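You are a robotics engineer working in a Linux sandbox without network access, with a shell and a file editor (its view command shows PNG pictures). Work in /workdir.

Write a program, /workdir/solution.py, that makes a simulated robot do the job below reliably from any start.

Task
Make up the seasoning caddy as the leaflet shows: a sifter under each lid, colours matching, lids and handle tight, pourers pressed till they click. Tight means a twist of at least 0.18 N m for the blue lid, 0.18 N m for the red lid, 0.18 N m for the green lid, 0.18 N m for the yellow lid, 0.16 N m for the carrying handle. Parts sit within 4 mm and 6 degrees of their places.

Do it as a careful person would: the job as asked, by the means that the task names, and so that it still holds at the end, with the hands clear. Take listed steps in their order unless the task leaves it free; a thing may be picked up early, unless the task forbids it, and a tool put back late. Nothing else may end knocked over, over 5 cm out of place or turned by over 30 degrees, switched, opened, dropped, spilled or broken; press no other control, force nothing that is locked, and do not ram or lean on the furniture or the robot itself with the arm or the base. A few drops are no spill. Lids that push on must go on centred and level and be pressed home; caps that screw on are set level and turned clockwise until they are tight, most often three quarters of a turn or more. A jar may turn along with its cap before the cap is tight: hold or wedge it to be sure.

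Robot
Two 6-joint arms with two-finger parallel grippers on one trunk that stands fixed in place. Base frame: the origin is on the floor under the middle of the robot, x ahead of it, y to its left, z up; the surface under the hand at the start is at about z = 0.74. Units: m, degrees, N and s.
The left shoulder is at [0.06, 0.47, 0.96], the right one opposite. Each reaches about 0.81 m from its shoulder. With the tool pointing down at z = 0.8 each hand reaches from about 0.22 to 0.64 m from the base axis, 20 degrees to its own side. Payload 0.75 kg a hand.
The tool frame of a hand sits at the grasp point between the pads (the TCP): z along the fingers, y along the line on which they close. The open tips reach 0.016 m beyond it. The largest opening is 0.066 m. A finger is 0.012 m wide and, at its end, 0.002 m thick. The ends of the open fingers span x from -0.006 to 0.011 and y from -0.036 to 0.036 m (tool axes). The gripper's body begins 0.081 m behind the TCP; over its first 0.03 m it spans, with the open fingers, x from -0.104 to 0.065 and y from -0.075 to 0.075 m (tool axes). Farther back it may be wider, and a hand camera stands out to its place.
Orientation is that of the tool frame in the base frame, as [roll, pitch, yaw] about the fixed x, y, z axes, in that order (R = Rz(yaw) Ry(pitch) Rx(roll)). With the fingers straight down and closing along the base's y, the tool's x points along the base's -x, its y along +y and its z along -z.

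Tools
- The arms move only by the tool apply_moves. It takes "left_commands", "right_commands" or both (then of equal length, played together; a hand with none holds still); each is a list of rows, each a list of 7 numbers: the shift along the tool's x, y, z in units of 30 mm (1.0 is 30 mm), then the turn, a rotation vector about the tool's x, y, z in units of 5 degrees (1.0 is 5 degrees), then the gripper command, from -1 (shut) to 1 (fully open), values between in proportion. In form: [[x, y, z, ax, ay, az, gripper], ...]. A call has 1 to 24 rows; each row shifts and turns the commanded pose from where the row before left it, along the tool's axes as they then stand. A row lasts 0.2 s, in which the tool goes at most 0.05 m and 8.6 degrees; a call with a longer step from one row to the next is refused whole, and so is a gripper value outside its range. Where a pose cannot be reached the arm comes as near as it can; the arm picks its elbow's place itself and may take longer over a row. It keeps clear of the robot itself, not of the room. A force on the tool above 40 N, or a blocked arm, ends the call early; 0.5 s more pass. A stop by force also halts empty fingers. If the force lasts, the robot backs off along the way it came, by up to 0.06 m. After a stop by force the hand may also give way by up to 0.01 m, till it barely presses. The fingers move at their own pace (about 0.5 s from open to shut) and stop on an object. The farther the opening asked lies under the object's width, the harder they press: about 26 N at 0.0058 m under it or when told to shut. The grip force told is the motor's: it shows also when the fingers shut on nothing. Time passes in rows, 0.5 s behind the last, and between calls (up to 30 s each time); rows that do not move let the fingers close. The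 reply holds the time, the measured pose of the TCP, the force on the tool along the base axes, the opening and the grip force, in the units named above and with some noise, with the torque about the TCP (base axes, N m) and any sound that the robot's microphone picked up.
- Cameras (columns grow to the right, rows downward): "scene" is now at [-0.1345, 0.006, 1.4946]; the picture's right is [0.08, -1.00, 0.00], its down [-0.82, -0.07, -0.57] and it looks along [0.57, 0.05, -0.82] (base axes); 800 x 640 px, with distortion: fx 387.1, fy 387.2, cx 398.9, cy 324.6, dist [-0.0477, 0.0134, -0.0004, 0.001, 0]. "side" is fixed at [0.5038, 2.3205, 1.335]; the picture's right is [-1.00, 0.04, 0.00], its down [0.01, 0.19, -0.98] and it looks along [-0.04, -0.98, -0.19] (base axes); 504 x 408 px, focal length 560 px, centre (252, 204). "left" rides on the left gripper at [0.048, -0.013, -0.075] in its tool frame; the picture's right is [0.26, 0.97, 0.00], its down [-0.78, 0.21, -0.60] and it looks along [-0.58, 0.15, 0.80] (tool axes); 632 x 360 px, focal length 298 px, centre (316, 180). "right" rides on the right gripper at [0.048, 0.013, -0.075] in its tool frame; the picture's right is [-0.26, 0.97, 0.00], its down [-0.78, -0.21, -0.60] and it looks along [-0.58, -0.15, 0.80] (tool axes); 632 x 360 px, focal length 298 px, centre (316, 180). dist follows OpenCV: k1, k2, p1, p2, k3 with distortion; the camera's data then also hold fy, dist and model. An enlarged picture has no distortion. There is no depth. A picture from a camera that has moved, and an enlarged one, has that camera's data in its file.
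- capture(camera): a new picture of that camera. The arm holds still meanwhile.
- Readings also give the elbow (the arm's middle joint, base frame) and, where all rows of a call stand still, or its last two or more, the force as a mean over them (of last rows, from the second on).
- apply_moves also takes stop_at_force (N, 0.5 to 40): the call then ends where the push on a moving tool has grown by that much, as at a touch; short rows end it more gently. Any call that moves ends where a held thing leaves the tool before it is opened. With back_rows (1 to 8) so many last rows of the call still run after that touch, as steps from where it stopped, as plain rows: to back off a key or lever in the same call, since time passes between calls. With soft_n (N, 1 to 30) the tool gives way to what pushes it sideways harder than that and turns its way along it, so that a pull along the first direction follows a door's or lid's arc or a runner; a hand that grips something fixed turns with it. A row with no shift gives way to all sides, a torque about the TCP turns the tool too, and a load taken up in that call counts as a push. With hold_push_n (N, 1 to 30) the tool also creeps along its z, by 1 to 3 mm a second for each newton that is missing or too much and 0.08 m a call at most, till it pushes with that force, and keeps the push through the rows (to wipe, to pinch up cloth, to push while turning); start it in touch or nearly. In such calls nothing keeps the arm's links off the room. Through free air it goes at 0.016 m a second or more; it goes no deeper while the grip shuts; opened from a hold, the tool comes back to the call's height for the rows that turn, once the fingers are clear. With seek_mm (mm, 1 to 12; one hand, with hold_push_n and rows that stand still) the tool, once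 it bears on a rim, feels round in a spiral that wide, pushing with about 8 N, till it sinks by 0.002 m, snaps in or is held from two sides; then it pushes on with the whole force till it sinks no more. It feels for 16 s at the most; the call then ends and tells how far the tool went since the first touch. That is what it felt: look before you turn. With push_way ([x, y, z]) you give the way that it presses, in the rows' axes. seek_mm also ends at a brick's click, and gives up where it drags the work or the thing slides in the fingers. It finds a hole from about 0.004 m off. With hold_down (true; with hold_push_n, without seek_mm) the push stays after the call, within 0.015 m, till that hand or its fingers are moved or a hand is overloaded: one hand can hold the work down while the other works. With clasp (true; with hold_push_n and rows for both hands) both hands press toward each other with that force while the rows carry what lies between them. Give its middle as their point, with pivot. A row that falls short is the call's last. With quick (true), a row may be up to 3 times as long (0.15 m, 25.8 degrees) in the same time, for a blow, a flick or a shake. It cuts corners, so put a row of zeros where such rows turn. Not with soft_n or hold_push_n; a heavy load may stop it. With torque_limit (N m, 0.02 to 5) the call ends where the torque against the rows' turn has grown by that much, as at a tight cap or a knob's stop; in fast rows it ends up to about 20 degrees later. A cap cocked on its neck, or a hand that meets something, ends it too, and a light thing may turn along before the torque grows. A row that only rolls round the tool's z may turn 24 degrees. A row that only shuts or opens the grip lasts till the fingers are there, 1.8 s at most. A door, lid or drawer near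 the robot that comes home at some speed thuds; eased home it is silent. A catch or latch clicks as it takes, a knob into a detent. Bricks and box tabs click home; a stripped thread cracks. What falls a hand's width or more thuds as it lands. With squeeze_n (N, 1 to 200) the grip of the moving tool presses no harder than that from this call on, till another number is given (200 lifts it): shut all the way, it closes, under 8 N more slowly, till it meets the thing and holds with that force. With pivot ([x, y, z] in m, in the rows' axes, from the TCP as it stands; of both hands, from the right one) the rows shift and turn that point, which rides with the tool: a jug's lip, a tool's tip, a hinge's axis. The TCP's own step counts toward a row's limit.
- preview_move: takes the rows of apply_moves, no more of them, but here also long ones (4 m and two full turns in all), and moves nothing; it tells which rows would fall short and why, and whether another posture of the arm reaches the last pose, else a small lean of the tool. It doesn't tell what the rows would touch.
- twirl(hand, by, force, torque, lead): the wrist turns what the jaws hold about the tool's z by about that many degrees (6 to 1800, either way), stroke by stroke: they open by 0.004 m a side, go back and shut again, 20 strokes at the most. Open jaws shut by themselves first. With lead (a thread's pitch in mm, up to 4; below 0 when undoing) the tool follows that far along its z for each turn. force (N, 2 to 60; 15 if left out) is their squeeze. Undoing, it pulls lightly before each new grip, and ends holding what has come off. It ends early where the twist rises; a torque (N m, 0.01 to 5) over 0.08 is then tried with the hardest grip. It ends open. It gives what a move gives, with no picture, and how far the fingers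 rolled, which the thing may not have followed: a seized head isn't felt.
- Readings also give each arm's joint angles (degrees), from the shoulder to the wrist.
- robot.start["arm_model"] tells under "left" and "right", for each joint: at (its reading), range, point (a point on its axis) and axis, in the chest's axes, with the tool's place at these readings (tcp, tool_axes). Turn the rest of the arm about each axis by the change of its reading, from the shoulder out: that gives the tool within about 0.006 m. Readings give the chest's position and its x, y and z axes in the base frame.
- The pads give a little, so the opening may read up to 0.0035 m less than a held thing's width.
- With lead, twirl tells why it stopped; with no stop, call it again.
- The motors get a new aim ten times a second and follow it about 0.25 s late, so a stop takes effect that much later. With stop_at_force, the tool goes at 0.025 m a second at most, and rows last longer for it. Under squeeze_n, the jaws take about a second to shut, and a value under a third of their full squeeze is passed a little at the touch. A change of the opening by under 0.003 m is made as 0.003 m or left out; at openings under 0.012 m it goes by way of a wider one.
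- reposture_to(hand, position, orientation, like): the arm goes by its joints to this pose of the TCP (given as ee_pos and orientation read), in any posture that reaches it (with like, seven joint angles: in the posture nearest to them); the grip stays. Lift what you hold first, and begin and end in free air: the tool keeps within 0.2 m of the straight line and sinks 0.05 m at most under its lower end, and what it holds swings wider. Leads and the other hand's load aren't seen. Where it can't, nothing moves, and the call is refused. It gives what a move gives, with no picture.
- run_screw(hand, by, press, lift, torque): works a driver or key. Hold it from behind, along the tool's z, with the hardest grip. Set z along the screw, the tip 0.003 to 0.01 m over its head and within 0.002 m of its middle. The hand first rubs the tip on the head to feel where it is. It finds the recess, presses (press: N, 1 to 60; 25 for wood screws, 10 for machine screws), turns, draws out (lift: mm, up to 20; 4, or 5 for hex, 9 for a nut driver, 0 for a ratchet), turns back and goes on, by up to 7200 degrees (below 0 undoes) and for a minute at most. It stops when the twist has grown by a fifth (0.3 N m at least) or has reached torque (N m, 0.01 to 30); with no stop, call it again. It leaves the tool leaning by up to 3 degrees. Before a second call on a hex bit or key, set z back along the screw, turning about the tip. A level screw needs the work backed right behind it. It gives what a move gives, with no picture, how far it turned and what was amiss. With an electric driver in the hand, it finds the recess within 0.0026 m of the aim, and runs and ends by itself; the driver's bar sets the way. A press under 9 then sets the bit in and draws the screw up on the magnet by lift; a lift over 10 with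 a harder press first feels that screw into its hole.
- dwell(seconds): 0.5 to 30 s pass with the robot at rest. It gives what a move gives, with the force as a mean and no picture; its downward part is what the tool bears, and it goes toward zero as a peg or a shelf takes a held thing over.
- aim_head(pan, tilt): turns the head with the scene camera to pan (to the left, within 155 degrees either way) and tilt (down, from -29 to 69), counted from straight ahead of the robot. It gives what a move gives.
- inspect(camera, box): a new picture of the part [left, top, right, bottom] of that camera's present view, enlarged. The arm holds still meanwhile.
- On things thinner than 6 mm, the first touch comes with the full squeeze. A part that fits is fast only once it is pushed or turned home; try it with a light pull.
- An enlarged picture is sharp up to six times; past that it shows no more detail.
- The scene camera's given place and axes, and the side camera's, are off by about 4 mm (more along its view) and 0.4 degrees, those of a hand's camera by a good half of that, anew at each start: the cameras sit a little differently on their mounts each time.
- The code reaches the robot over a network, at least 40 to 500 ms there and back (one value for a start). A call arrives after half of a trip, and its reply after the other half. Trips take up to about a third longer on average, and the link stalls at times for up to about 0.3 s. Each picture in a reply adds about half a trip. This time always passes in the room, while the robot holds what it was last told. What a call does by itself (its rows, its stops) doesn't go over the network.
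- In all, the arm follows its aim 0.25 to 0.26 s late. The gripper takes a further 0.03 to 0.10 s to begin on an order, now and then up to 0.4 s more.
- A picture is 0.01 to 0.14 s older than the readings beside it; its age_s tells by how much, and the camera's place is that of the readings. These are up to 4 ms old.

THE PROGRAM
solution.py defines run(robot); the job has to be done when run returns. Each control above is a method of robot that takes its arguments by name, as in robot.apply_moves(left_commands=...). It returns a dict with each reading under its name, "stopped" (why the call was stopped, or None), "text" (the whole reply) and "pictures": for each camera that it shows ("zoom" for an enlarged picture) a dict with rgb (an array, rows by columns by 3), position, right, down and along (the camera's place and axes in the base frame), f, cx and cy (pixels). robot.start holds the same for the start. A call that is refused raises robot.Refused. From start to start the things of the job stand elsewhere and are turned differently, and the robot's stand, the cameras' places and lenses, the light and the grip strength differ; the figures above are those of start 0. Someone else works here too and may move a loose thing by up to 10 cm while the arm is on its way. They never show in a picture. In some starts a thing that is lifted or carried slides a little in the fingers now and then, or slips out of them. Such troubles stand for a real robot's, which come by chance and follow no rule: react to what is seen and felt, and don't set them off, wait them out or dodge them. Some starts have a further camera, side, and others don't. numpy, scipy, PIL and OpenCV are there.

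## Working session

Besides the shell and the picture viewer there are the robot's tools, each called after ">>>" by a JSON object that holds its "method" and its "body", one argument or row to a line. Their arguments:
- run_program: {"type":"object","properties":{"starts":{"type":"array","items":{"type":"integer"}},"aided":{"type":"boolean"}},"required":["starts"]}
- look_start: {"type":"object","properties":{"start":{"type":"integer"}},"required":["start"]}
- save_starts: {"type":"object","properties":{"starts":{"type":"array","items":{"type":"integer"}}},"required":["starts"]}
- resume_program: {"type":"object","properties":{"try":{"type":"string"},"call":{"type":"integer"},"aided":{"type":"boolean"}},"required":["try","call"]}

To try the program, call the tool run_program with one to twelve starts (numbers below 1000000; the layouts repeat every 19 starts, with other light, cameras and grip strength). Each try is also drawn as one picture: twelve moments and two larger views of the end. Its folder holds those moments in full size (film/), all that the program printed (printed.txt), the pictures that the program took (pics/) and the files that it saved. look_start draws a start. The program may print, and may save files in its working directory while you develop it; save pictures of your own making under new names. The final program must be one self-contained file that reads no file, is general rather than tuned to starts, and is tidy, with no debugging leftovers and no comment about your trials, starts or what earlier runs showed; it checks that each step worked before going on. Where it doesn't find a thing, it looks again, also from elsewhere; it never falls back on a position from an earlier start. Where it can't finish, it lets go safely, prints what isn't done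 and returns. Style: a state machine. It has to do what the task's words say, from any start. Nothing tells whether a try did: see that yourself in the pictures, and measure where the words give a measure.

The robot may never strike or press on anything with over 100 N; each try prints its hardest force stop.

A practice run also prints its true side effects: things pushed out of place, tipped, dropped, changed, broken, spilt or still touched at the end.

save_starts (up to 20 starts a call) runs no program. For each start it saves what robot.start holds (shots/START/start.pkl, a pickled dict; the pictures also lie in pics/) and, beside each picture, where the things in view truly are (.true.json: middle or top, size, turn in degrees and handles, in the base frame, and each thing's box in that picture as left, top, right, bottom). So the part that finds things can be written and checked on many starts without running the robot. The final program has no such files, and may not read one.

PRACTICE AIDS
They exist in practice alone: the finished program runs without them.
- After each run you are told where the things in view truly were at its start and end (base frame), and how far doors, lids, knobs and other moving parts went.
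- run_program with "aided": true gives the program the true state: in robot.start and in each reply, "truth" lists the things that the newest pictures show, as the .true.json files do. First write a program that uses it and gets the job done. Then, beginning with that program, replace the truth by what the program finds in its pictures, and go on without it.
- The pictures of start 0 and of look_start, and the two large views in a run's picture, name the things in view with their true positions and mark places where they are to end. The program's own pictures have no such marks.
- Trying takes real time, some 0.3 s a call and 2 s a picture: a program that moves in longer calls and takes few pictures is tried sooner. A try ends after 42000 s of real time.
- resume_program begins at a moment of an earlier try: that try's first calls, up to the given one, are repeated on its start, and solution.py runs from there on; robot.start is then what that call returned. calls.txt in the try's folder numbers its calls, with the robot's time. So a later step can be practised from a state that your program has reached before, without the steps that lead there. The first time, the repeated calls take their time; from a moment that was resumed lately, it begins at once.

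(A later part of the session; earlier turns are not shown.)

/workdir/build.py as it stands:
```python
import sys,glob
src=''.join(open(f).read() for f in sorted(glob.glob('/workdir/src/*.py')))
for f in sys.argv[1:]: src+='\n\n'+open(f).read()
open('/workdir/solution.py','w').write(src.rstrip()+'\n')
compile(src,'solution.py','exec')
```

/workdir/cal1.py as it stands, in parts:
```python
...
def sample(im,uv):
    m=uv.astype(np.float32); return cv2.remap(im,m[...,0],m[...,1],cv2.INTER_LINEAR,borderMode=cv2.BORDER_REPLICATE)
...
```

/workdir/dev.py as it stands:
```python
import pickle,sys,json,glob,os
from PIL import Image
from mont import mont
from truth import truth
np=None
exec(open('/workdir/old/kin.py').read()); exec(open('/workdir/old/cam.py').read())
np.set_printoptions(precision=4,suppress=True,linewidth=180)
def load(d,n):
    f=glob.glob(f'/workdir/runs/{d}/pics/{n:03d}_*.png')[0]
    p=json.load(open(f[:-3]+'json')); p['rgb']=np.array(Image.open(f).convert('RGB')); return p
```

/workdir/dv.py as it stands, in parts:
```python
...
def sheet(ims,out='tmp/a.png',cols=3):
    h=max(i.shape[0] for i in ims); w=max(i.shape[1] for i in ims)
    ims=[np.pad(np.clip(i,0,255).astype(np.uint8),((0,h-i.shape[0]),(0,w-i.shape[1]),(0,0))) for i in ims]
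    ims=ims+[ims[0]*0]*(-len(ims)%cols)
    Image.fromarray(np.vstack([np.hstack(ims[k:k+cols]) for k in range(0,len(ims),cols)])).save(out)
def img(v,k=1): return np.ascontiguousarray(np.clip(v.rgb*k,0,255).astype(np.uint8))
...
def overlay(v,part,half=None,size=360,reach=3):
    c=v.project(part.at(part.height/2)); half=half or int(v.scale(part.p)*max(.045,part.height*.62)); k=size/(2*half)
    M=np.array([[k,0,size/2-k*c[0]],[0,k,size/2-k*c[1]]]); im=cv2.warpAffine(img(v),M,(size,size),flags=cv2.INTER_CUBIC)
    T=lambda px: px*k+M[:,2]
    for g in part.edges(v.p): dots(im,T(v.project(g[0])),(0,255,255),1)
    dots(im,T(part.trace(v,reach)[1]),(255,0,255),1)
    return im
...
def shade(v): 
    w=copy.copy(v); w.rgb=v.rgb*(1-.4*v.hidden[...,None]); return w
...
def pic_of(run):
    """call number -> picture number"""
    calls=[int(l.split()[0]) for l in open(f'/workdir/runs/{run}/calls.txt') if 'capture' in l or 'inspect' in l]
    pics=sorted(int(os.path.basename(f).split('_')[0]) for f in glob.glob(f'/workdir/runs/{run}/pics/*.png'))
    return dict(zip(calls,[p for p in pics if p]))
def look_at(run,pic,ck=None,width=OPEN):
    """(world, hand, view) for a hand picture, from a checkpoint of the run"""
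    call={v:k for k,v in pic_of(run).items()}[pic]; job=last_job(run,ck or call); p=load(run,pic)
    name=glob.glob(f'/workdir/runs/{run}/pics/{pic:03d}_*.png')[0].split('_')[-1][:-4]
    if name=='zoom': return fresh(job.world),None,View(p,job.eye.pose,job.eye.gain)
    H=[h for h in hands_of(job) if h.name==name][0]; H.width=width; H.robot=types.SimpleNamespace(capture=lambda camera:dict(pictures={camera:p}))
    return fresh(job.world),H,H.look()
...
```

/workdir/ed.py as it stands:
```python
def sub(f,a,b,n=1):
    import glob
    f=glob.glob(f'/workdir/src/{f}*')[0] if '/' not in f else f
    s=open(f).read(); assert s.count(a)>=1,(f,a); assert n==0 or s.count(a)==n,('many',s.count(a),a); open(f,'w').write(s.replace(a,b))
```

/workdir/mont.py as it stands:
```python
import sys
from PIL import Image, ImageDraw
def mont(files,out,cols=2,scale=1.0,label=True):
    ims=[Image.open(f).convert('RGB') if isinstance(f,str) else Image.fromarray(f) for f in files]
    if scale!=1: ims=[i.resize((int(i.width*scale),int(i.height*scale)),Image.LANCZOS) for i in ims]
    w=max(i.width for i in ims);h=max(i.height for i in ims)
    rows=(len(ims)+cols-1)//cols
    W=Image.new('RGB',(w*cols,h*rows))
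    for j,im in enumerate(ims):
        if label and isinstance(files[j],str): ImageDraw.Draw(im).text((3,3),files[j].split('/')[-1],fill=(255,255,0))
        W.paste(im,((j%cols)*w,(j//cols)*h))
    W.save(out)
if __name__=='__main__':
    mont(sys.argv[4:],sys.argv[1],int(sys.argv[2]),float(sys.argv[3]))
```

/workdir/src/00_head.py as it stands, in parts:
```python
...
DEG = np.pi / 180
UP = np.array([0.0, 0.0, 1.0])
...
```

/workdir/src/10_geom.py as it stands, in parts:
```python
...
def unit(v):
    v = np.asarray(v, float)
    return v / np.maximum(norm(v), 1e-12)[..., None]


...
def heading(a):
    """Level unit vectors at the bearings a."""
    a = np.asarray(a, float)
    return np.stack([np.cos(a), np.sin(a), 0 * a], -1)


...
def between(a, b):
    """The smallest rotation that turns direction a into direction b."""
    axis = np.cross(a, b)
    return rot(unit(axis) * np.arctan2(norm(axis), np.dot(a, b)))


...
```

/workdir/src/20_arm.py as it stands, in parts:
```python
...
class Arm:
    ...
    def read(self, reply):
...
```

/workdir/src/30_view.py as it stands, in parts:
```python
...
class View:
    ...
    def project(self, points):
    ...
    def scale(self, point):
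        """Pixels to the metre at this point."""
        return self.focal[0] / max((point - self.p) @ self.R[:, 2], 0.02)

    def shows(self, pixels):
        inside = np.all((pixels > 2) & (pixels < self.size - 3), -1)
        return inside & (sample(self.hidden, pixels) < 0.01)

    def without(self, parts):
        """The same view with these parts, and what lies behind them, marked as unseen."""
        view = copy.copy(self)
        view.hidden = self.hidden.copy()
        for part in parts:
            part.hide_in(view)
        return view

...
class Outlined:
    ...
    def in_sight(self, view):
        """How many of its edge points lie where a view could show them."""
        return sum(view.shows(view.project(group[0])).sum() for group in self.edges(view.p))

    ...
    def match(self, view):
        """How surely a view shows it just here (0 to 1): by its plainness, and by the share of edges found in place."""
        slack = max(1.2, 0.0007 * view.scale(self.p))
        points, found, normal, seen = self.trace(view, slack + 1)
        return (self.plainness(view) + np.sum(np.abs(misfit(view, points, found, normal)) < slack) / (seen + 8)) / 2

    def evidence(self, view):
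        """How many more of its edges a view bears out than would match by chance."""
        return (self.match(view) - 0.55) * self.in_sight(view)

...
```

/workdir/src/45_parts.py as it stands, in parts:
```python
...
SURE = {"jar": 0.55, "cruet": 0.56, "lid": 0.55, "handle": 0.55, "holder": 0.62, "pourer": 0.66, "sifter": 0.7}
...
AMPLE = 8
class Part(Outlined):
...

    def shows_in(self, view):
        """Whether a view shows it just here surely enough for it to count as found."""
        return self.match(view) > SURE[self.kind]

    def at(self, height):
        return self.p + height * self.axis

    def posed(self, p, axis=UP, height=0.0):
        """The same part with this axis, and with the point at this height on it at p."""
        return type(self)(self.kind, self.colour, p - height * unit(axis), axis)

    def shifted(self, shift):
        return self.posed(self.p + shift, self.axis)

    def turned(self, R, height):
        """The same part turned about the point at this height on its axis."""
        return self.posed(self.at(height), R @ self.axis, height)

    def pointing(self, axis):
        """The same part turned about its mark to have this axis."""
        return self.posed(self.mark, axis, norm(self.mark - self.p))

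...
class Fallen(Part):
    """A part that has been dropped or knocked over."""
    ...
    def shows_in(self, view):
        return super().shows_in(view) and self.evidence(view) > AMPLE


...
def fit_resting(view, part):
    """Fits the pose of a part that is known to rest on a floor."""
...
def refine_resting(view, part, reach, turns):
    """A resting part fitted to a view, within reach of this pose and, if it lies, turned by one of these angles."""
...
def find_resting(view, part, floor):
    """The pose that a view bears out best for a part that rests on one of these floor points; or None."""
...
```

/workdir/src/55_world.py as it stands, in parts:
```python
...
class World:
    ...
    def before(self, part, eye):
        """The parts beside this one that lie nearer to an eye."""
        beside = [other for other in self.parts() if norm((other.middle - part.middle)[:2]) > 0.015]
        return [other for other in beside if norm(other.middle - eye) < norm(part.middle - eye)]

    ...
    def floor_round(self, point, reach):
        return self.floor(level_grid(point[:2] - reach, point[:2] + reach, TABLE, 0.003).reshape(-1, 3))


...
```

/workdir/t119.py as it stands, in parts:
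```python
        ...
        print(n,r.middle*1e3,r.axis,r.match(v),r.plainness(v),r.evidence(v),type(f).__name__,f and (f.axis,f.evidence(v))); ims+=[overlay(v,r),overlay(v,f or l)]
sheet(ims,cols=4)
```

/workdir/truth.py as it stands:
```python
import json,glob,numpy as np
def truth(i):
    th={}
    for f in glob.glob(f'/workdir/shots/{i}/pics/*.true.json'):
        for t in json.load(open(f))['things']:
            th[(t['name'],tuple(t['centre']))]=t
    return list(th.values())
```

```bash
cd /workdir && cat > t127.py <<'EOF'
from dv import *
run='081_start1'; p=pic_of(run)[74]
w,h,v=look_at(run,p)
part=[q for q in w.loose if q.kind=='holder'][0]; w.loose.remove(part)
v=v.without(w.before(part,v.p))
found=refine_resting(v,part,.009,[0])
st=Fallen('holder','steel',found.p,found.axis); f=find_resting(v,st,w.floor_round(part.mark,.018)); g=fit_resting(v,f.pointing(-f.axis))
for x in (found,st,f,g): print(x.middle,x.axis,'m %.2f ev %.1f n %d'%(x.match(v),x.evidence(v),x.in_sight(v)))
c=v.project(found.middle).astype(int)
sheet([cv2.resize(img(v)[max(c[1]-90,0):c[1]+90,c[0]-90:c[0]+90],None,fx=2,fy=2)]+[overlay(shade(v),x) for x in (found,f,g)],cols=4)
EOF
python3 t127.py; sed -n '/^class Outlined/,$p' src/30_view.py
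```

```text
[0.57 0.28 0.77] [0. 0. 1.] m 0.61 ev 6.6 n 119
[0.57 0.28 0.77] [0. 0. 1.] m 0.65 ev 14.0 n 140
[0.56 0.28 0.77] [ 0.02 -0.01 -1.  ] m 0.82 ev 31.8 n 116
[0.57 0.28 0.78] [0.01 0.01 1.  ] m 0.72 ev 23.3 n 140
class Outlined:
    """A thing that is made out by its edges.

    Its edges(eye) lists what an eye sees of them, as (points, way into the piece, way along the edge, colour).
    """

    def trace(self, view, reach):
        """Its edge points that a view shows, with the pixels and normals found, and how many were in sight."""
        results, seen = [(np.zeros((0, 3)), np.zeros((0, 2)), np.zeros((0, 2)))], 0
        for points, inward, along, colour in self.edges(view.p):
            found, normal, good, in_sight = trace(view, points, inward, along, reach, colour)
            results.append((points[good], found[good], normal[good]))
            seen += in_sight.sum()
        return (*(np.concatenate(column) for column in zip(*results)), seen)

    def in_sight(self, view):
        """How many of its edge points lie where a view could show them."""
        return sum(view.shows(view.project(group[0])).sum() for group in self.edges(view.p))

    def plainness(self, view):
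        """How plainly a view shows its outline just where it is (0 to 1)."""
        return self.contrast(view, np.zeros((1, 3)), min(0.0015, 2.5 / view.scale(self.p)))[0]

    def clarity(self, view):
        """Like plainness, but for just those of its edges that are in sight."""
        count = sum(len(group[0]) for group in self.edges(view.p))
        return UNSEEN + (self.plainness(view) - UNSEEN) * count / (self.in_sight(view) + 8)

    def match(self, view):
        """How surely a view shows it just here (0 to 1): by its plainness, and by the share of edges found in place."""
        slack = max(1.2, 0.0007 * view.scale(self.p))
        points, found, normal, seen = self.trace(view, slack + 1)
        return (self.plainness(view) + np.sum(np.abs(misfit(view, points, found, normal)) < slack) / (seen + 8)) / 2

    def evidence(self, view):
        """How many more of its edges a view bears out than would match by chance."""
        return (self.match(view) - 0.55) * self.in_sight(view)

    def contrast(self, view, shifts, width, stride=1):
        """How plainly a view shows its outline, this wide, with the thing moved by each of these shifts (0 to 1)."""
        total, count = np.zeros(len(shifts)), 0
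        for *group, colour in self.edges(view.p):
            points, inward, along = (column[::stride] for column in group)
            pixels = view.project(points + shifts[:, None])
            across = max(1.5, width * view.scale(points[0])) * edge_normals(view, points, inward, along)
            inner, outer = (sample(view.rgb, pixels + way * across) for way in (1, -1))
            plain = np.minimum(norm(inner - outer) / 35, 1) * np.minimum(outline_rating(colour, inner, outer), 1)
            total += np.where(view.shows(pixels), plain, UNSEEN).sum(1)
            count += len(points)
        return total / max(count, 1)


def search(view, poses, reach, step, stride=1):
    """The best match in a view among these poses of a thing, each shifted on the level within reach."""
    reach = np.broadcast_to(reach, 2)
    shifts = level_grid(-reach, reach + 1e-6, 0, step).reshape(-1, 3)
    scores = np.array([pose.contrast(view, shifts, 0.8 * step, stride) for pose in poses])
    k, j = np.unravel_index(scores.argmax(), scores.shape)
    return poses[k].shifted(shifts[j])
```

View /workdir/tmp/a.png

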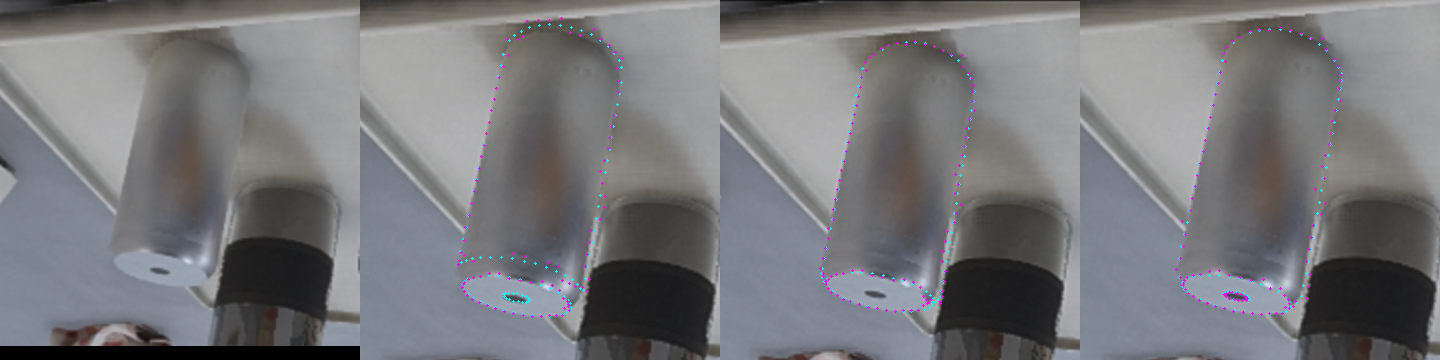

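```bash
cd /workdir && cat > t128.py <<'EOF'
from dv import *
run='078_start117'
A=[840,1032,1038,1048,1053,1056]; B=[1078,1081,1083,1095,1097]; C=[1117,1118,1126,1131,1158,1199,1201,1209,1223,1227,1292,1295,1307,1310,1323,1326,1338,1341,1354,1357]
cases=[(run,p,[.48,.45] if p in A else [.54,.41],[-.62,-.78,0] if p in A else -UP if p in B else [.36,-.93,0]) for p in A+B+C]
for r,n,c,a in [('081_start1',74,[.565,.283],UP),('081_start0',110,[.548,.215],UP),('081_start0',132,[.548,.215],UP),('081_start2',87,[.594,.273],UP),('081_start2',111,[.372,.541],[.26,.97,0]),('081_start2',132,[.534,.538],UP),
   ('081_start4',74,[.559,.377],UP),('081_start4',103,[.582,.179],[-.41,.91,0]),('081_start4',124,[.423,.22],[-1,0,0]),('081_start4',126,[.423,.22],[-1,0,0]),('081_start4',150,[.46,.22],-UP),('081_start4',152,[.46,.22],-UP),('081_start4',177,[.46,.26],[-1,0,0]),('081_start4',200,[.5,.26],UP)]:
    cases.append((r,pic_of(r)[n],c,a))
ims=[]
for r,p,c,a in cases:
    w,h,v=look_at(r,p); a=unit(a)
    f=find_resting(v,Fallen('holder','steel'),w.floor_round(np.r_[c,.759],.02)); ok=f.axis@a>0
    g=f if ok else fit_resting(v,f.pointing(-f.axis))
    top=g.axis@(v.p-g.middle)>0; centre=g.at(.06*top); face=abs(unit(v.p-centre)@g.axis)*(1 if (unit(v.p-centre)@g.axis>0)==top else -1)
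    ring=heading(np.arange(12)*30*DEG)@between(UP,g.axis).T
    m,ar=(sample(v.rgb,v.project(centre+r_*ring)).sum(1) for r_ in(.0015,.008))
    print(r[-3:],p,'ok ' if ok else 'BAD','top ' if top else 'foot','face %.2f px %.1f'%(face,v.scale(centre)*.006*face),'ratio %.2f %.2f ring %.2f'%(m.min()/np.median(ar),m.max()/np.median(ar),ar.min()/np.median(ar)),'m %.2f'%g.match(v))
EOF
python3 t128.py
```

```text
117 840 ok  top  face 0.65 px 5.2 ratio 0.22 0.26 ring 0.96 m 0.88
117 1032 ok  top  face 0.65 px 5.2 ratio 0.20 0.27 ring 0.96 m 0.87
117 1038 ok  top  face 0.65 px 5.1 ratio 0.19 0.28 ring 0.95 m 0.87
117 1048 ok  top  face 0.51 px 2.2 ratio 0.38 0.58 ring 0.88 m 0.86
117 1053 BAD top  face 0.03 px 0.4 ratio 0.89 0.96 ring 0.89 m 0.82
117 1056 ok  foot face -0.08 px -1.0 ratio 0.88 0.94 ring 0.96 m 0.77
117 1078 ok  foot face 0.66 px 5.2 ratio 1.00 1.02 ring 0.99 m 0.86
117 1081 ok  foot face 0.63 px 8.1 ratio 0.98 1.02 ring 0.98 m 0.83
117 1083 ok  foot face 0.87 px 12.5 ratio 0.95 1.01 ring 0.84 m 0.86
117 1095 ok  foot face 0.65 px 8.5 ratio 0.99 1.02 ring 0.96 m 0.77
117 1097 ok  foot face 0.75 px 9.5 ratio 0.98 1.02 ring 0.92 m 0.79
117 1117 ok  top  face 0.13 px 1.0 ratio 1.07 1.30 ring 0.83 m 0.88
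117 1118 BAD top  face 0.14 px 1.0 ratio 1.11 1.23 ring 0.82 m 0.88
117 1126 ok  top  face 0.06 px 0.2 ratio 1.00 1.09 ring 0.80 m 0.91
117 1131 BAD top  face -0.07 px -0.7 ratio 0.82 1.01 ring 0.77 m 0.64
117 1158 ok  foot face 0.62 px 3.5 ratio 0.99 1.06 ring 0.93 m 0.78
117 1199 ok  foot face -0.05 px -0.6 ratio 0.93 1.32 ring 0.82 m 0.77
117 1201 BAD foot face -0.04 px -0.5 ratio 1.13 1.48 ring 0.90 m 0.69
117 1209 ok  top  face 0.14 px 1.0 ratio 1.07 1.30 ring 0.84 m 0.88
117 1223 ok  top  face 0.50 px 2.3 ratio 0.39 0.49 ring 0.89 m 0.84
117 1227 ok  top  face 0.30 px 2.0 ratio 0.41 0.59 ring 0.89 m 0.80
117 1292 BAD top  face 0.10 px 1.3 ratio 0.87 0.92 ring 0.76 m 0.92
117 1295 ok  foot face 0.82 px 11.8 ratio 1.00 1.03 ring 0.92 m 0.77
117 1307 ok  foot face 0.10 px 1.3 ratio 0.98 1.00 ring 0.92 m 0.83
117 1310 BAD top  face 0.03 px 0.4 ratio 0.91 1.00 ring 0.91 m 0.81
117 1323 ok  foot face 0.01 px 0.2 ratio 0.77 0.87 ring 0.81 m 0.71
117 1326 BAD top  face 0.03 px 0.4 ratio 0.82 0.90 ring 0.81 m 0.86
117 1338 ok  foot face 0.11 px 1.4 ratio 0.95 1.02 ring 0.94 m 0.83
117 1341 BAD top  face 0.66 px 14.3 ratio 0.98 1.02 ring 0.98 m 0.66
117 1354 ok  top  face -0.09 px -1.0 ratio 0.93 0.98 ring 0.87 m 0.90
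117 1357 ok  foot face 0.02 px 0.3 ratio 0.66 0.87 ring 0.60 m 0.77
rt1 94 BAD top  face 0.29 px 3.2 ratio 0.49 0.67 ring 0.98 m 0.72
rt0 136 ok  top  face 0.96 px 14.9 ratio 0.34 0.37 ring 0.91 m 0.80
rt0 161 ok  top  face 0.64 px 9.0 ratio 0.40 0.44 ring 0.98 m 0.85
rt2 108 ok  top  face 0.28 px 3.0 ratio 0.55 0.73 ring 0.98 m 0.69
rt2 135 ok  top  face -0.06 px -0.8 ratio 0.91 1.09 ring 0.78 m 0.83
rt2 158 ok  top  face 0.61 px 7.9 ratio 0.41 0.45 ring 0.99 m 0.88
rt4 94 ok  top  face 0.96 px 14.5 ratio 0.39 0.43 ring 0.95 m 0.85
rt4 127 ok  top  face 0.26 px 3.8 ratio 0.28 0.46 ring 0.93 m 0.90
rt4 150 ok  foot face -0.04 px -0.6 ratio 0.90 0.96 ring 0.86 m 0.76
rt4 152 ok  foot face 0.03 px 0.5 ratio 0.84 1.17 ring 0.83 m 0.84
rt4 178 ok  foot face 0.65 px 8.9 ratio 0.98 1.01 ring 0.94 m 0.92
rt4 181 ok  foot face 0.97 px 14.6 ratio 0.97 1.01 ring 0.92 m 0.92
rt4 208 BAD top  face 0.03 px 0.4 ratio 0.71 0.93 ring 0.60 m 0.92
rt4 232 ok  top  face 0.64 px 8.8 ratio 0.40 0.43 ring 0.97 m 0.94
```

```bash
cd /workdir && cat > tmp/e.py <<'EOF'
from ed import sub
sub('45', '''    def shows_in(self, view):
        return super().shows_in(view) and self.evidence(view) > AMPLE
''', '''    def shows_in(self, view):
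        return super().shows_in(view) and self.evidence(view) > AMPLE
''')
sub('45', '''        return self.match(view) > SURE[self.kind]
''', '''        return self.match(view) > SURE[self.kind]

    def evidence(self, view):
        return super().evidence(view) - 30 * (self.kind == "holder" and self.fallen and self.wrong_way_round(view))

    def wrong_way_round(self, view):
        """Whether a view shows a hole in the holder's foot, or none in its top."""
        ring = heading(np.arange(0, 360, 30) * DEG) @ between(UP, self.axis).T
        for end, way in ((self.p, -1), (self.at(0.06), 1)):
            hole, face = (view.project(end + radius * ring) for radius in (0.0015, 0.008))
            if way * self.axis @ unit(view.p - end) > 0.22 and view.shows(face).all():
                darkest, usual = sample(view.rgb, hole).sum(1).min(), np.median(sample(view.rgb, face).sum(1))
                return (darkest < 0.75 * usual) != (way > 0)
        return False
''')
EOF
PYTHONPATH=. python3 tmp/e.py; python3 - <<'EOF'
s=open('/workdir/t128.py').read()
s=s.replace("    print(r[-3:]","    if p in(1341,1295,94): ims.append(overlay(shade(v),f))\n    if not ok: print(r[-3:]")+"\nsheet(ims,cols=4)\n"
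open('/workdir/t128.py','w').write(s)
EOF
python3 t128.py
```

```text
117 1053 BAD top  face 0.03 px 0.4 ratio 0.89 0.96 ring 0.89 m 0.82
117 1118 BAD top  face 0.14 px 1.0 ratio 1.11 1.23 ring 0.82 m 0.88
117 1131 BAD top  face -0.07 px -0.7 ratio 0.82 1.01 ring 0.77 m 0.64
117 1201 BAD foot face -0.04 px -0.5 ratio 1.13 1.48 ring 0.90 m 0.69
117 1292 BAD top  face 0.10 px 1.3 ratio 0.87 0.92 ring 0.76 m 0.92
117 1310 BAD top  face 0.03 px 0.4 ratio 0.91 1.00 ring 0.91 m 0.81
117 1326 BAD top  face 0.03 px 0.4 ratio 0.82 0.90 ring 0.81 m 0.86
117 1341 BAD top  face 0.66 px 14.3 ratio 0.98 1.02 ring 0.98 m 0.66
rt4 208 BAD top  face 0.03 px 0.4 ratio 0.71 0.93 ring 0.60 m 0.92
```

View /workdir/tmp/a.png

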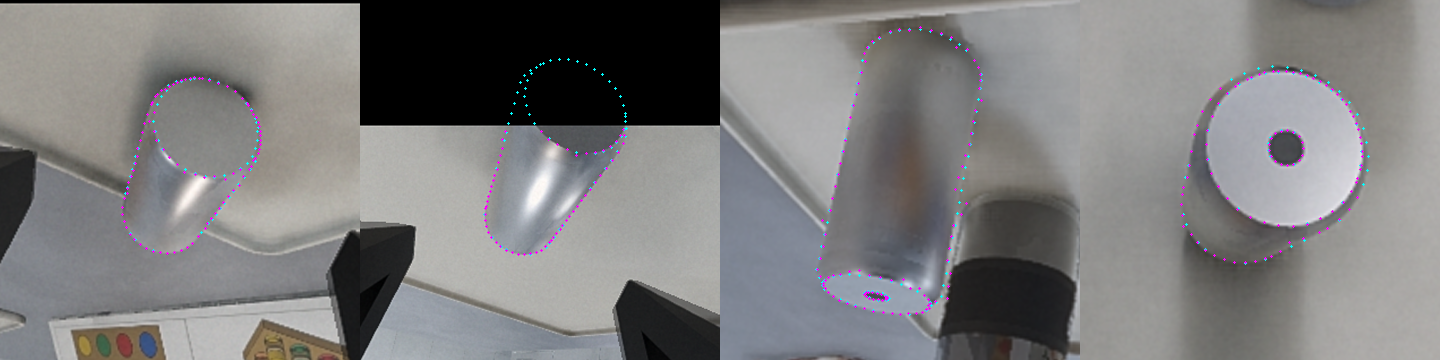

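```bash
cd /workdir && cat > tmp/e.py <<'EOF'
from ed import sub
sub('45', '''        return super().evidence(view) - 30 * (self.kind == "holder" and self.fallen and self.wrong_way_round(view))
''', '''        return super().evidence(view) - 30 * self.wrong_way_round(view)
''')
sub('45', '''        """Whether a view shows a hole in the holder's foot, or none in its top."""
''', '''        """Whether this is the holder, and a view shows a hole in its foot or none in its top."""
        if self.kind != "holder":
            return False
''')
sub('70', '''    elif found.match(view) < doubt:
''', '''    elif found.match(view) < doubt or found.wrong_way_round(view):
''')
EOF
PYTHONPATH=. python3 tmp/e.py; python3 build.py exp/dev.py exp/e40.py
```

```text
(no output)
```

>>> {"method": "run_program", "body": {
  "starts": [1,5,6,7],
  "aided": true
}}

```text
start 1: the program ran to its end; ended at 330 s after 143 calls; force stops 0; side effects: none; picture: runs/082_start1/film.png
truly, at the start (base frame, m): bamboo caddy middle [0.452, 0.16, 0.761], turned -177.0 degrees; salt jar middle [0.488, 0.305, 0.779], turned -90.0 degrees; sifter middle [0.398, -0.151, 0.749], turned -90.0 degrees; chilli jar middle [0.384, 0.466, 0.779], turned -155.0 degrees; sifter middle [0.398, -0.217, 0.749], turned -90.0 degrees; pepper jar middle [0.376, 0.38, 0.779], turned -91.0 degrees; sifter middle [0.388, -0.328, 0.749], turned 85.0 degrees; cumin jar middle [0.488, 0.475, 0.779], turned -90.0 degrees; sifter middle [0.325, -0.182, 0.745], turned -35.0 degrees; soy cruet middle [0.549, 0.37, 0.796], turned -13.0 degrees; vinegar cruet middle [0.578, 0.475, 0.796], turned -90.0 degrees; toothpick holder middle [0.561, 0.287, 0.774], turned 18.0 degrees; blue lid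 middle [0.488, -0.165, 0.755], turned -90.0 degrees; red lid middle [0.589, -0.337, 0.755], turned 3.0 degrees; green lid middle [0.495, -0.276, 0.755], turned 76.0 degrees; yellow lid middle [0.564, -0.25, 0.755], turned 93.0 degrees
truly, at the end (base frame, m): bamboo caddy middle [0.39, 0.077, 0.761], turned -7.0 degrees; salt jar middle [0.488, 0.305, 0.779], turned -90.0 degrees; sifter middle [0.398, -0.151, 0.749], turned -90.0 degrees; chilli jar middle [0.384, 0.466, 0.779], turned -155.0 degrees; sifter middle [0.398, -0.217, 0.749], turned -90.0 degrees; pepper jar middle [0.376, 0.38, 0.779], turned -91.0 degrees; sifter middle [0.388, -0.328, 0.749], turned 85.0 degrees; cumin jar middle [0.488, 0.475, 0.779], turned -90.0 degrees; sifter middle [0.325, -0.182, 0.745], turned -35.0 degrees; soy cruet middle [0.549, 0.37, 0.796], turned -12.0 degrees; vinegar cruet middle [0.578, 0.475, 0.796], turned -90.0 degrees; toothpick holder middle [0.444, 0.11, 0.782], turned -175.0 degrees; blue lid middle [0.488, -0.165, 0.755], turned -90.0 degrees; red lid middle [0.589, -0.337, 0.755], turned 3.0 degrees; green lid middle [0.495, -0.276, 0.755], turned 76.0 degrees; yellow lid middle [0.564, -0.25, 0.755], turned 93.0 degrees
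holder: done
The caddy is made up.

start 5: the program ran to its end; ended at 401 s after 148 calls; force stops 0; side effects: none; picture: runs/082_start5/film.png
truly, at the start (base frame, m): bamboo caddy middle [0.468, 0.01, 0.761], turned -83.0 degrees; salt jar middle [0.405, 0.255, 0.779], turned 111.0 degrees; sifter middle [0.335, -0.212, 0.749], turned -88.0 degrees; chilli jar middle [0.39, 0.347, 0.779], turned -64.0 degrees; sifter middle [0.499, -0.295, 0.749], turned 127.0 degrees; pepper jar middle [0.271, 0.346, 0.775], turned -176.0 degrees; sifter middle [0.314, -0.34, 0.749], turned -178.0 degrees; cumin jar middle [0.333, 0.441, 0.779], turned -159.0 degrees; sifter middle [0.356, -0.411, 0.749], turned 169.0 degrees; soy cruet middle [0.521, 0.404, 0.796], turned 108.0 degrees; vinegar cruet middle [0.616, 0.459, 0.792], turned 40.0 degrees; toothpick holder middle [0.539, 0.284, 0.774], turned -110.0 degrees; blue lid middle [0.399, -0.237, 0.755], turned -29.0 degrees; red lid middle [0.517, -0.39, 0.755], turned -88.0 degrees; green lid middle [0.423, -0.398, 0.755], turned 129.0 degrees; yellow lid middle [0.429, -0.308, 0.755], turned -88.0 degrees
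truly, at the end (base frame, m): bamboo caddy middle [0.392, 0.066, 0.761], turned -9.0 degrees; salt jar middle [0.405, 0.255, 0.779], turned 111.0 degrees; sifter middle [0.335, -0.212, 0.749], turned -88.0 degrees; chilli jar middle [0.39, 0.347, 0.779], turned -64.0 degrees; sifter middle [0.499, -0.295, 0.749], turned 127.0 degrees; pepper jar middle [0.271, 0.346, 0.775], turned -176.0 degrees; sifter middle [0.314, -0.34, 0.749], turned -178.0 degrees; cumin jar middle [0.333, 0.441, 0.779], turned -159.0 degrees; sifter middle [0.356, -0.411, 0.749], turned 169.0 degrees; soy cruet middle [0.521, 0.404, 0.796], turned 108.0 degrees; vinegar cruet middle [0.616, 0.459, 0.792], turned 40.0 degrees; toothpick holder middle [0.449, 0.097, 0.782], turned 69.0 degrees; blue lid middle [0.399, -0.237, 0.755], turned -29.0 degrees; red lid middle [0.517, -0.39, 0.755], turned -88.0 degrees; green lid middle [0.423, -0.398, 0.755], turned 129.0 degrees; yellow lid middle [0.429, -0.308, 0.755], turned -88.0 degrees
holder: done
The caddy is made up.

start 6: the program ran to its end; ended at 455 s after 174 calls; force stops 0; side effects: none; picture: runs/082_start6/film.png
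truly, at the start (base frame, m): bamboo caddy middle [0.492, 0.094, 0.761], turned 162.0 degrees; salt jar middle [0.513, 0.316, 0.779], turned 66.0 degrees; sifter middle [0.379, -0.238, 0.745], turned -170.0 degrees; chilli jar middle [0.425, 0.489, 0.779], turned -117.0 degrees; sifter middle [0.473, -0.258, 0.749], turned 56.0 degrees; pepper jar middle [0.448, 0.39, 0.779], turned -90.0 degrees; sifter middle [0.443, -0.323, 0.749], turned -108.0 degrees; cumin jar middle [0.533, 0.449, 0.779], turned -15.0 degrees; sifter middle [0.615, -0.271, 0.749], turned -148.0 degrees; soy cruet middle [0.606, 0.367, 0.796], turned 56.0 degrees; vinegar cruet middle [0.602, 0.465, 0.796], turned 67.0 degrees; toothpick holder middle [0.608, 0.299, 0.774], turned 58.0 degrees; blue lid middle [0.538, -0.165, 0.755], turned -90.0 degrees; red lid middle [0.45, -0.188, 0.755], turned 22.0 degrees; green lid middle [0.538, -0.335, 0.755], turned -90.0 degrees; yellow lid middle [0.538, -0.25, 0.755], turned -90.0 degrees
truly, at the end (base frame, m): bamboo caddy middle [0.427, 0.074, 0.761], turned -2.0 degrees; salt jar middle [0.513, 0.316, 0.779], turned 66.0 degrees; sifter middle [0.379, -0.238, 0.745], turned -170.0 degrees; chilli jar middle [0.425, 0.489, 0.779], turned -117.0 degrees; sifter middle [0.473, -0.258, 0.749], turned 56.0 degrees; pepper jar middle [0.448, 0.39, 0.779], turned -90.0 degrees; sifter middle [0.443, -0.323, 0.749], turned -108.0 degrees; cumin jar middle [0.533, 0.449, 0.779], turned -15.0 degrees; sifter middle [0.615, -0.271, 0.749], turned -148.0 degrees; soy cruet middle [0.606, 0.367, 0.796], turned 56.0 degrees; vinegar cruet middle [0.602, 0.465, 0.796], turned 67.0 degrees; toothpick holder middle [0.479, 0.112, 0.782], turned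 21.0 degrees; blue lid middle [0.538, -0.165, 0.755], turned -90.0 degrees; red lid middle [0.45, -0.188, 0.755], turned 22.0 degrees; green lid middle [0.538, -0.335, 0.755], turned -90.0 degrees; yellow lid middle [0.538, -0.25, 0.755], turned -90.0 degrees
holder: done
The caddy is made up.

start 7: the program ran to its end; ended at 469 s after 179 calls; force stops 0; side effects: none; picture: runs/082_start7/film.png
truly, at the start (base frame, m): bamboo caddy middle [0.496, 0.026, 0.761], turned 75.0 degrees; salt jar middle [0.535, 0.276, 0.779], turned -168.0 degrees; sifter middle [0.343, -0.161, 0.745], turned -121.0 degrees; chilli jar middle [0.448, 0.425, 0.779], turned -90.0 degrees; sifter middle [0.422, -0.295, 0.749], turned 136.0 degrees; pepper jar middle [0.457, 0.335, 0.779], turned 171.0 degrees; sifter middle [0.645, -0.308, 0.749], turned -98.0 degrees; cumin jar middle [0.538, 0.425, 0.779], turned -90.0 degrees; sifter middle [0.481, -0.249, 0.749], turned -89.0 degrees; soy cruet middle [0.628, 0.34, 0.796], turned -90.0 degrees; vinegar cruet middle [0.608, 0.418, 0.796], turned -142.0 degrees; toothpick holder middle [0.604, 0.274, 0.774], turned -71.0 degrees; blue lid middle [0.538, -0.215, 0.755], turned -90.0 degrees; red lid middle [0.623, -0.385, 0.755], turned -90.0 degrees; green lid middle [0.525, -0.401, 0.755], turned 106.0 degrees; yellow lid middle [0.56, -0.284, 0.755], turned 12.0 degrees
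truly, at the end (base frame, m): bamboo caddy middle [0.431, 0.077, 0.761], turned -4.0 degrees; salt jar middle [0.535, 0.276, 0.779], turned -168.0 degrees; sifter middle [0.343, -0.161, 0.745], turned -121.0 degrees; chilli jar middle [0.448, 0.425, 0.779], turned -90.0 degrees; sifter middle [0.422, -0.295, 0.749], turned 136.0 degrees; pepper jar middle [0.457, 0.335, 0.779], turned 171.0 degrees; sifter middle [0.645, -0.308, 0.749], turned -98.0 degrees; cumin jar middle [0.538, 0.425, 0.779], turned -90.0 degrees; sifter middle [0.481, -0.249, 0.749], turned -89.0 degrees; soy cruet middle [0.628, 0.34, 0.796], turned -90.0 degrees; vinegar cruet middle [0.608, 0.418, 0.796], turned -142.0 degrees; toothpick holder middle [0.483, 0.113, 0.782], turned 108.0 degrees; blue lid middle [0.538, -0.215, 0.755], turned -90.0 degrees; red lid middle [0.623, -0.385, 0.755], turned -90.0 degrees; green lid middle [0.525, -0.401, 0.755], turned 106.0 degrees; yellow lid middle [0.56, -0.284, 0.755], turned 12.0 degrees
holder: the right camera does not see it where it was
holder: done
The caddy is made up.
```

```bash
cd /workdir && for s in 1 5 6 7; do echo == $s; grep -v "caddy\|REL\|checkpoint\|load" runs/082_start$s/dev.log | cut -c1-150 | head -30; done
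```

```text
== 1
[69 163s] LAY [0.3  0.46 0.75] [-0.01 -1.    0.  ]
[72 180s]   refind holder [1.26 2.36 0.07] turn 0 plain 0.80 TRUE-est [-6.8 -1.5 -0.5] tilt 0/0
[77 187s]   set down holder lying ang 60 [301.34 488.5  755.  ] [-0.01 -1.    0.  ]
[84 200s]      then TRUE-est [-5. -0.  0.] tilt 90/90
[93 208s]   found Fallen holder [297.63 454.27 761.39] [ 0.   -1.   -0.02] match 0.92 ev 54 TRUE-est [-1.6  3.7 -6.4] tilt 90/91
[96 252s]   refind holder [ 4.14  4.26 -4.79] turn 1 plain 0.91 TRUE-est [-5.8 -0.5 -1.6] tilt 90/91
[102 261s]   set down holder up ang 60 [501. 580. 740.] [0. 0. 1.]
[111 276s]      then TRUE-est [-6.  -1.  -0.5] tilt 0/0
[118 296s]   refind holder [ 0.69 -0.14 -0.18] turn 0 plain 0.82 TRUE-est [-7.7  0.3 -0.3] tilt 0/0
[139 322s]   seated holder l20 [-0.93  0.07 -0.05] [-0.3  0.2] plain 0.71 TRUE-est [-4.2  0.1 -0.5] tilt 0/0
== 5
[54 141s]   found Part handle [ 272.67 -250.72  754.61] [-0.97  0.22  0.03] match 0.72 ev 18 
[70 191s] LAY [0.59 0.54 0.75] [-0.97  0.24  0.  ]
[73 208s]   refind holder [-0.36 -0.03 -0.25] turn 0 plain 0.74 TRUE-est [ 2.3 -6.2 -0.2] tilt 0/0
[79 218s]   set down holder lying ang 45 [615.37 533.16 754.83] [-0.97  0.24  0.  ]
[88 239s]      then TRUE-est [  0.2 -14.5   0.2] tilt 90/90
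[97 250s]   found Fallen holder [580.61 530.2  757.95] [-0.97  0.26 -0.03] match 0.77 ev 31 TRUE-est [ 5.4 -4.2 -3. ] tilt 90/91
[100 300s]   refind holder [ 2.71  2.25 -3.81] turn 3 plain 0.85 TRUE-est [ 2.7 -6.5  0.9] tilt 90/89
[106 311s]   set down holder up ang 45 [547.7 540.  740. ] [0. 0. 1.]
[117 336s]      then TRUE-est [ 3.3 -6.  -0.5] tilt 0/0
[123 356s]   refind holder [-0.91 -0.88 -0.48] turn 0 plain 0.85 TRUE-est [ 2.2 -5.7  0. ] tilt 0/0
[144 390s]   seated holder l20 [ 0.88 -0.62  0.24] [-0.02  0.19] plain 0.71 TRUE-est [ 2.8 -7.  -0.7] tilt 0/0
== 6
[90 215s] LAY [0.35 0.42 0.75] [ 0.01 -1.    0.  ]
[93 231s]   refind holder [ 0.16  0.02 -0.19] turn 0 plain 0.63 TRUE-est [ 2.2 -9.3 -0.2] tilt 0/0
[98 238s]   set down holder lying ang 45 [344.81 448.5  755.  ] [ 0.01 -1.    0.  ]
[106 254s]      then TRUE-est [ 4.8 -8.   0. ] tilt 90/90
[125 353s]   found Fallen holder [334.78 417.21 755.57] [ 0.   -1.    0.02] match 0.85 ev 23 TRUE-est [15.2 -7.2 -0.6] tilt 90/89
[130 376s]   refind holder [12.18  0.05  0.06] turn 4 plain 0.92 TRUE-est [ 3.  -7.3 -0.6] tilt 90/92
[137 386s]   set down holder up ang 45 [505.22 220.   740.  ] [0. 0. 1.]
[144 402s]      then TRUE-est [ 3.8 -8.  -0.5] tilt 0/0
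[152 425s]   refind holder [ 0.91 -0.25 -0.29] turn 0 plain 0.80 TRUE-est [ 1.3 -8.8 -0.2] tilt 0/0
[170 446s]   seated holder l20 [0.57 0.21 0.07] [-0.11  0.03] plain 0.67 TRUE-est [ 1.6 -8.8 -0.6] tilt 0/0
== 7
[71 159s] LAY [0.59 0.62 0.75] [ 0.1  -0.99  0.  ]
[74 177s]   refind holder [ 0.17 -0.26  0.  ] turn 0 plain 0.96 TRUE-est [-3.2 -1.7 -0.5] tilt 0/0
[80 184s]   set down holder lying ang -45 [587.65 648.35 754.92] [ 0.1  -0.99  0.  ]
[88 202s]      then TRUE-est [-6.7 -1.   0.1] tilt 90/90
[97 210s]   found Fallen holder [ 653.71 -202.07  758.51] [ 0.04 -1.   -0.03] match 0.74 ev 22 
[100 259s]   refind holder NONE
[100 259s] TROUBLE relay holder the right camera does not see it where it was
[128 366s]   found Fallen holder [583.03 617.71 755.35] [ 0.11 -0.99 -0.02] match 0.90 ev 48 TRUE-est [ 1.  -0.7 -0.4] tilt 90/91
[133 392s]   refind holder [ 0.01 -0.   -0.33] turn 1 plain 0.86 TRUE-est [ 1.  -0.7 -0. ] tilt 90/91
[139 401s]   set down holder up ang -45 [550.54 580.   740.  ] [0. 0. 1.]
[148 415s]      then TRUE-est [ 0.5 -1.  -0.5] tilt 0/0
[154 432s]   refind holder [1.33 1.16 0.  ] turn 0 plain 0.83 TRUE-est [-0.9 -2.2 -0.5] tilt 0/0
[175 460s]   seated holder l20 [-0.9   0.17 -0.31] [-0.23  0.2 ] plain 0.70 TRUE-est [-4.3 -0.5 -0.2] tilt 0/0
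```

```bash
cd /workdir && python3 build.py && python3 lint.py; wc -l solution.py; mkdir -p old/src_083 && cp src/* old/src_083/; grep -n "truth\|pickle\|open(" solution.py; head -30 solution.py
```

```text
unused arg edges eye 633
2683 solution.py
"""Makes up the seasoning caddy in the order of its leaflet.

Lengths are in metres and angles in radians unless a name says otherwise.
"""
import contextlib
import copy
import functools
import itertools
from collections import Counter, namedtuple

import cv2
import numpy as np
from scipy.sparse import csgraph, csr_matrix
from scipy.spatial import cKDTree
from scipy.spatial.transform import Rotation

DEG = np.pi / 180
UP = np.array([0.0, 0.0, 1.0])
TABLE = 0.74


class Trouble(Exception):
    """A step did not work out; the message says what was seen or felt."""


# ---------------------------------------------------------------- geometry

def rot_y(a):
    c, s = np.cos(a), np.sin(a)
    return np.array([[c, 0, s], [0, 1.0, 0], [-s, 0, c]])
```

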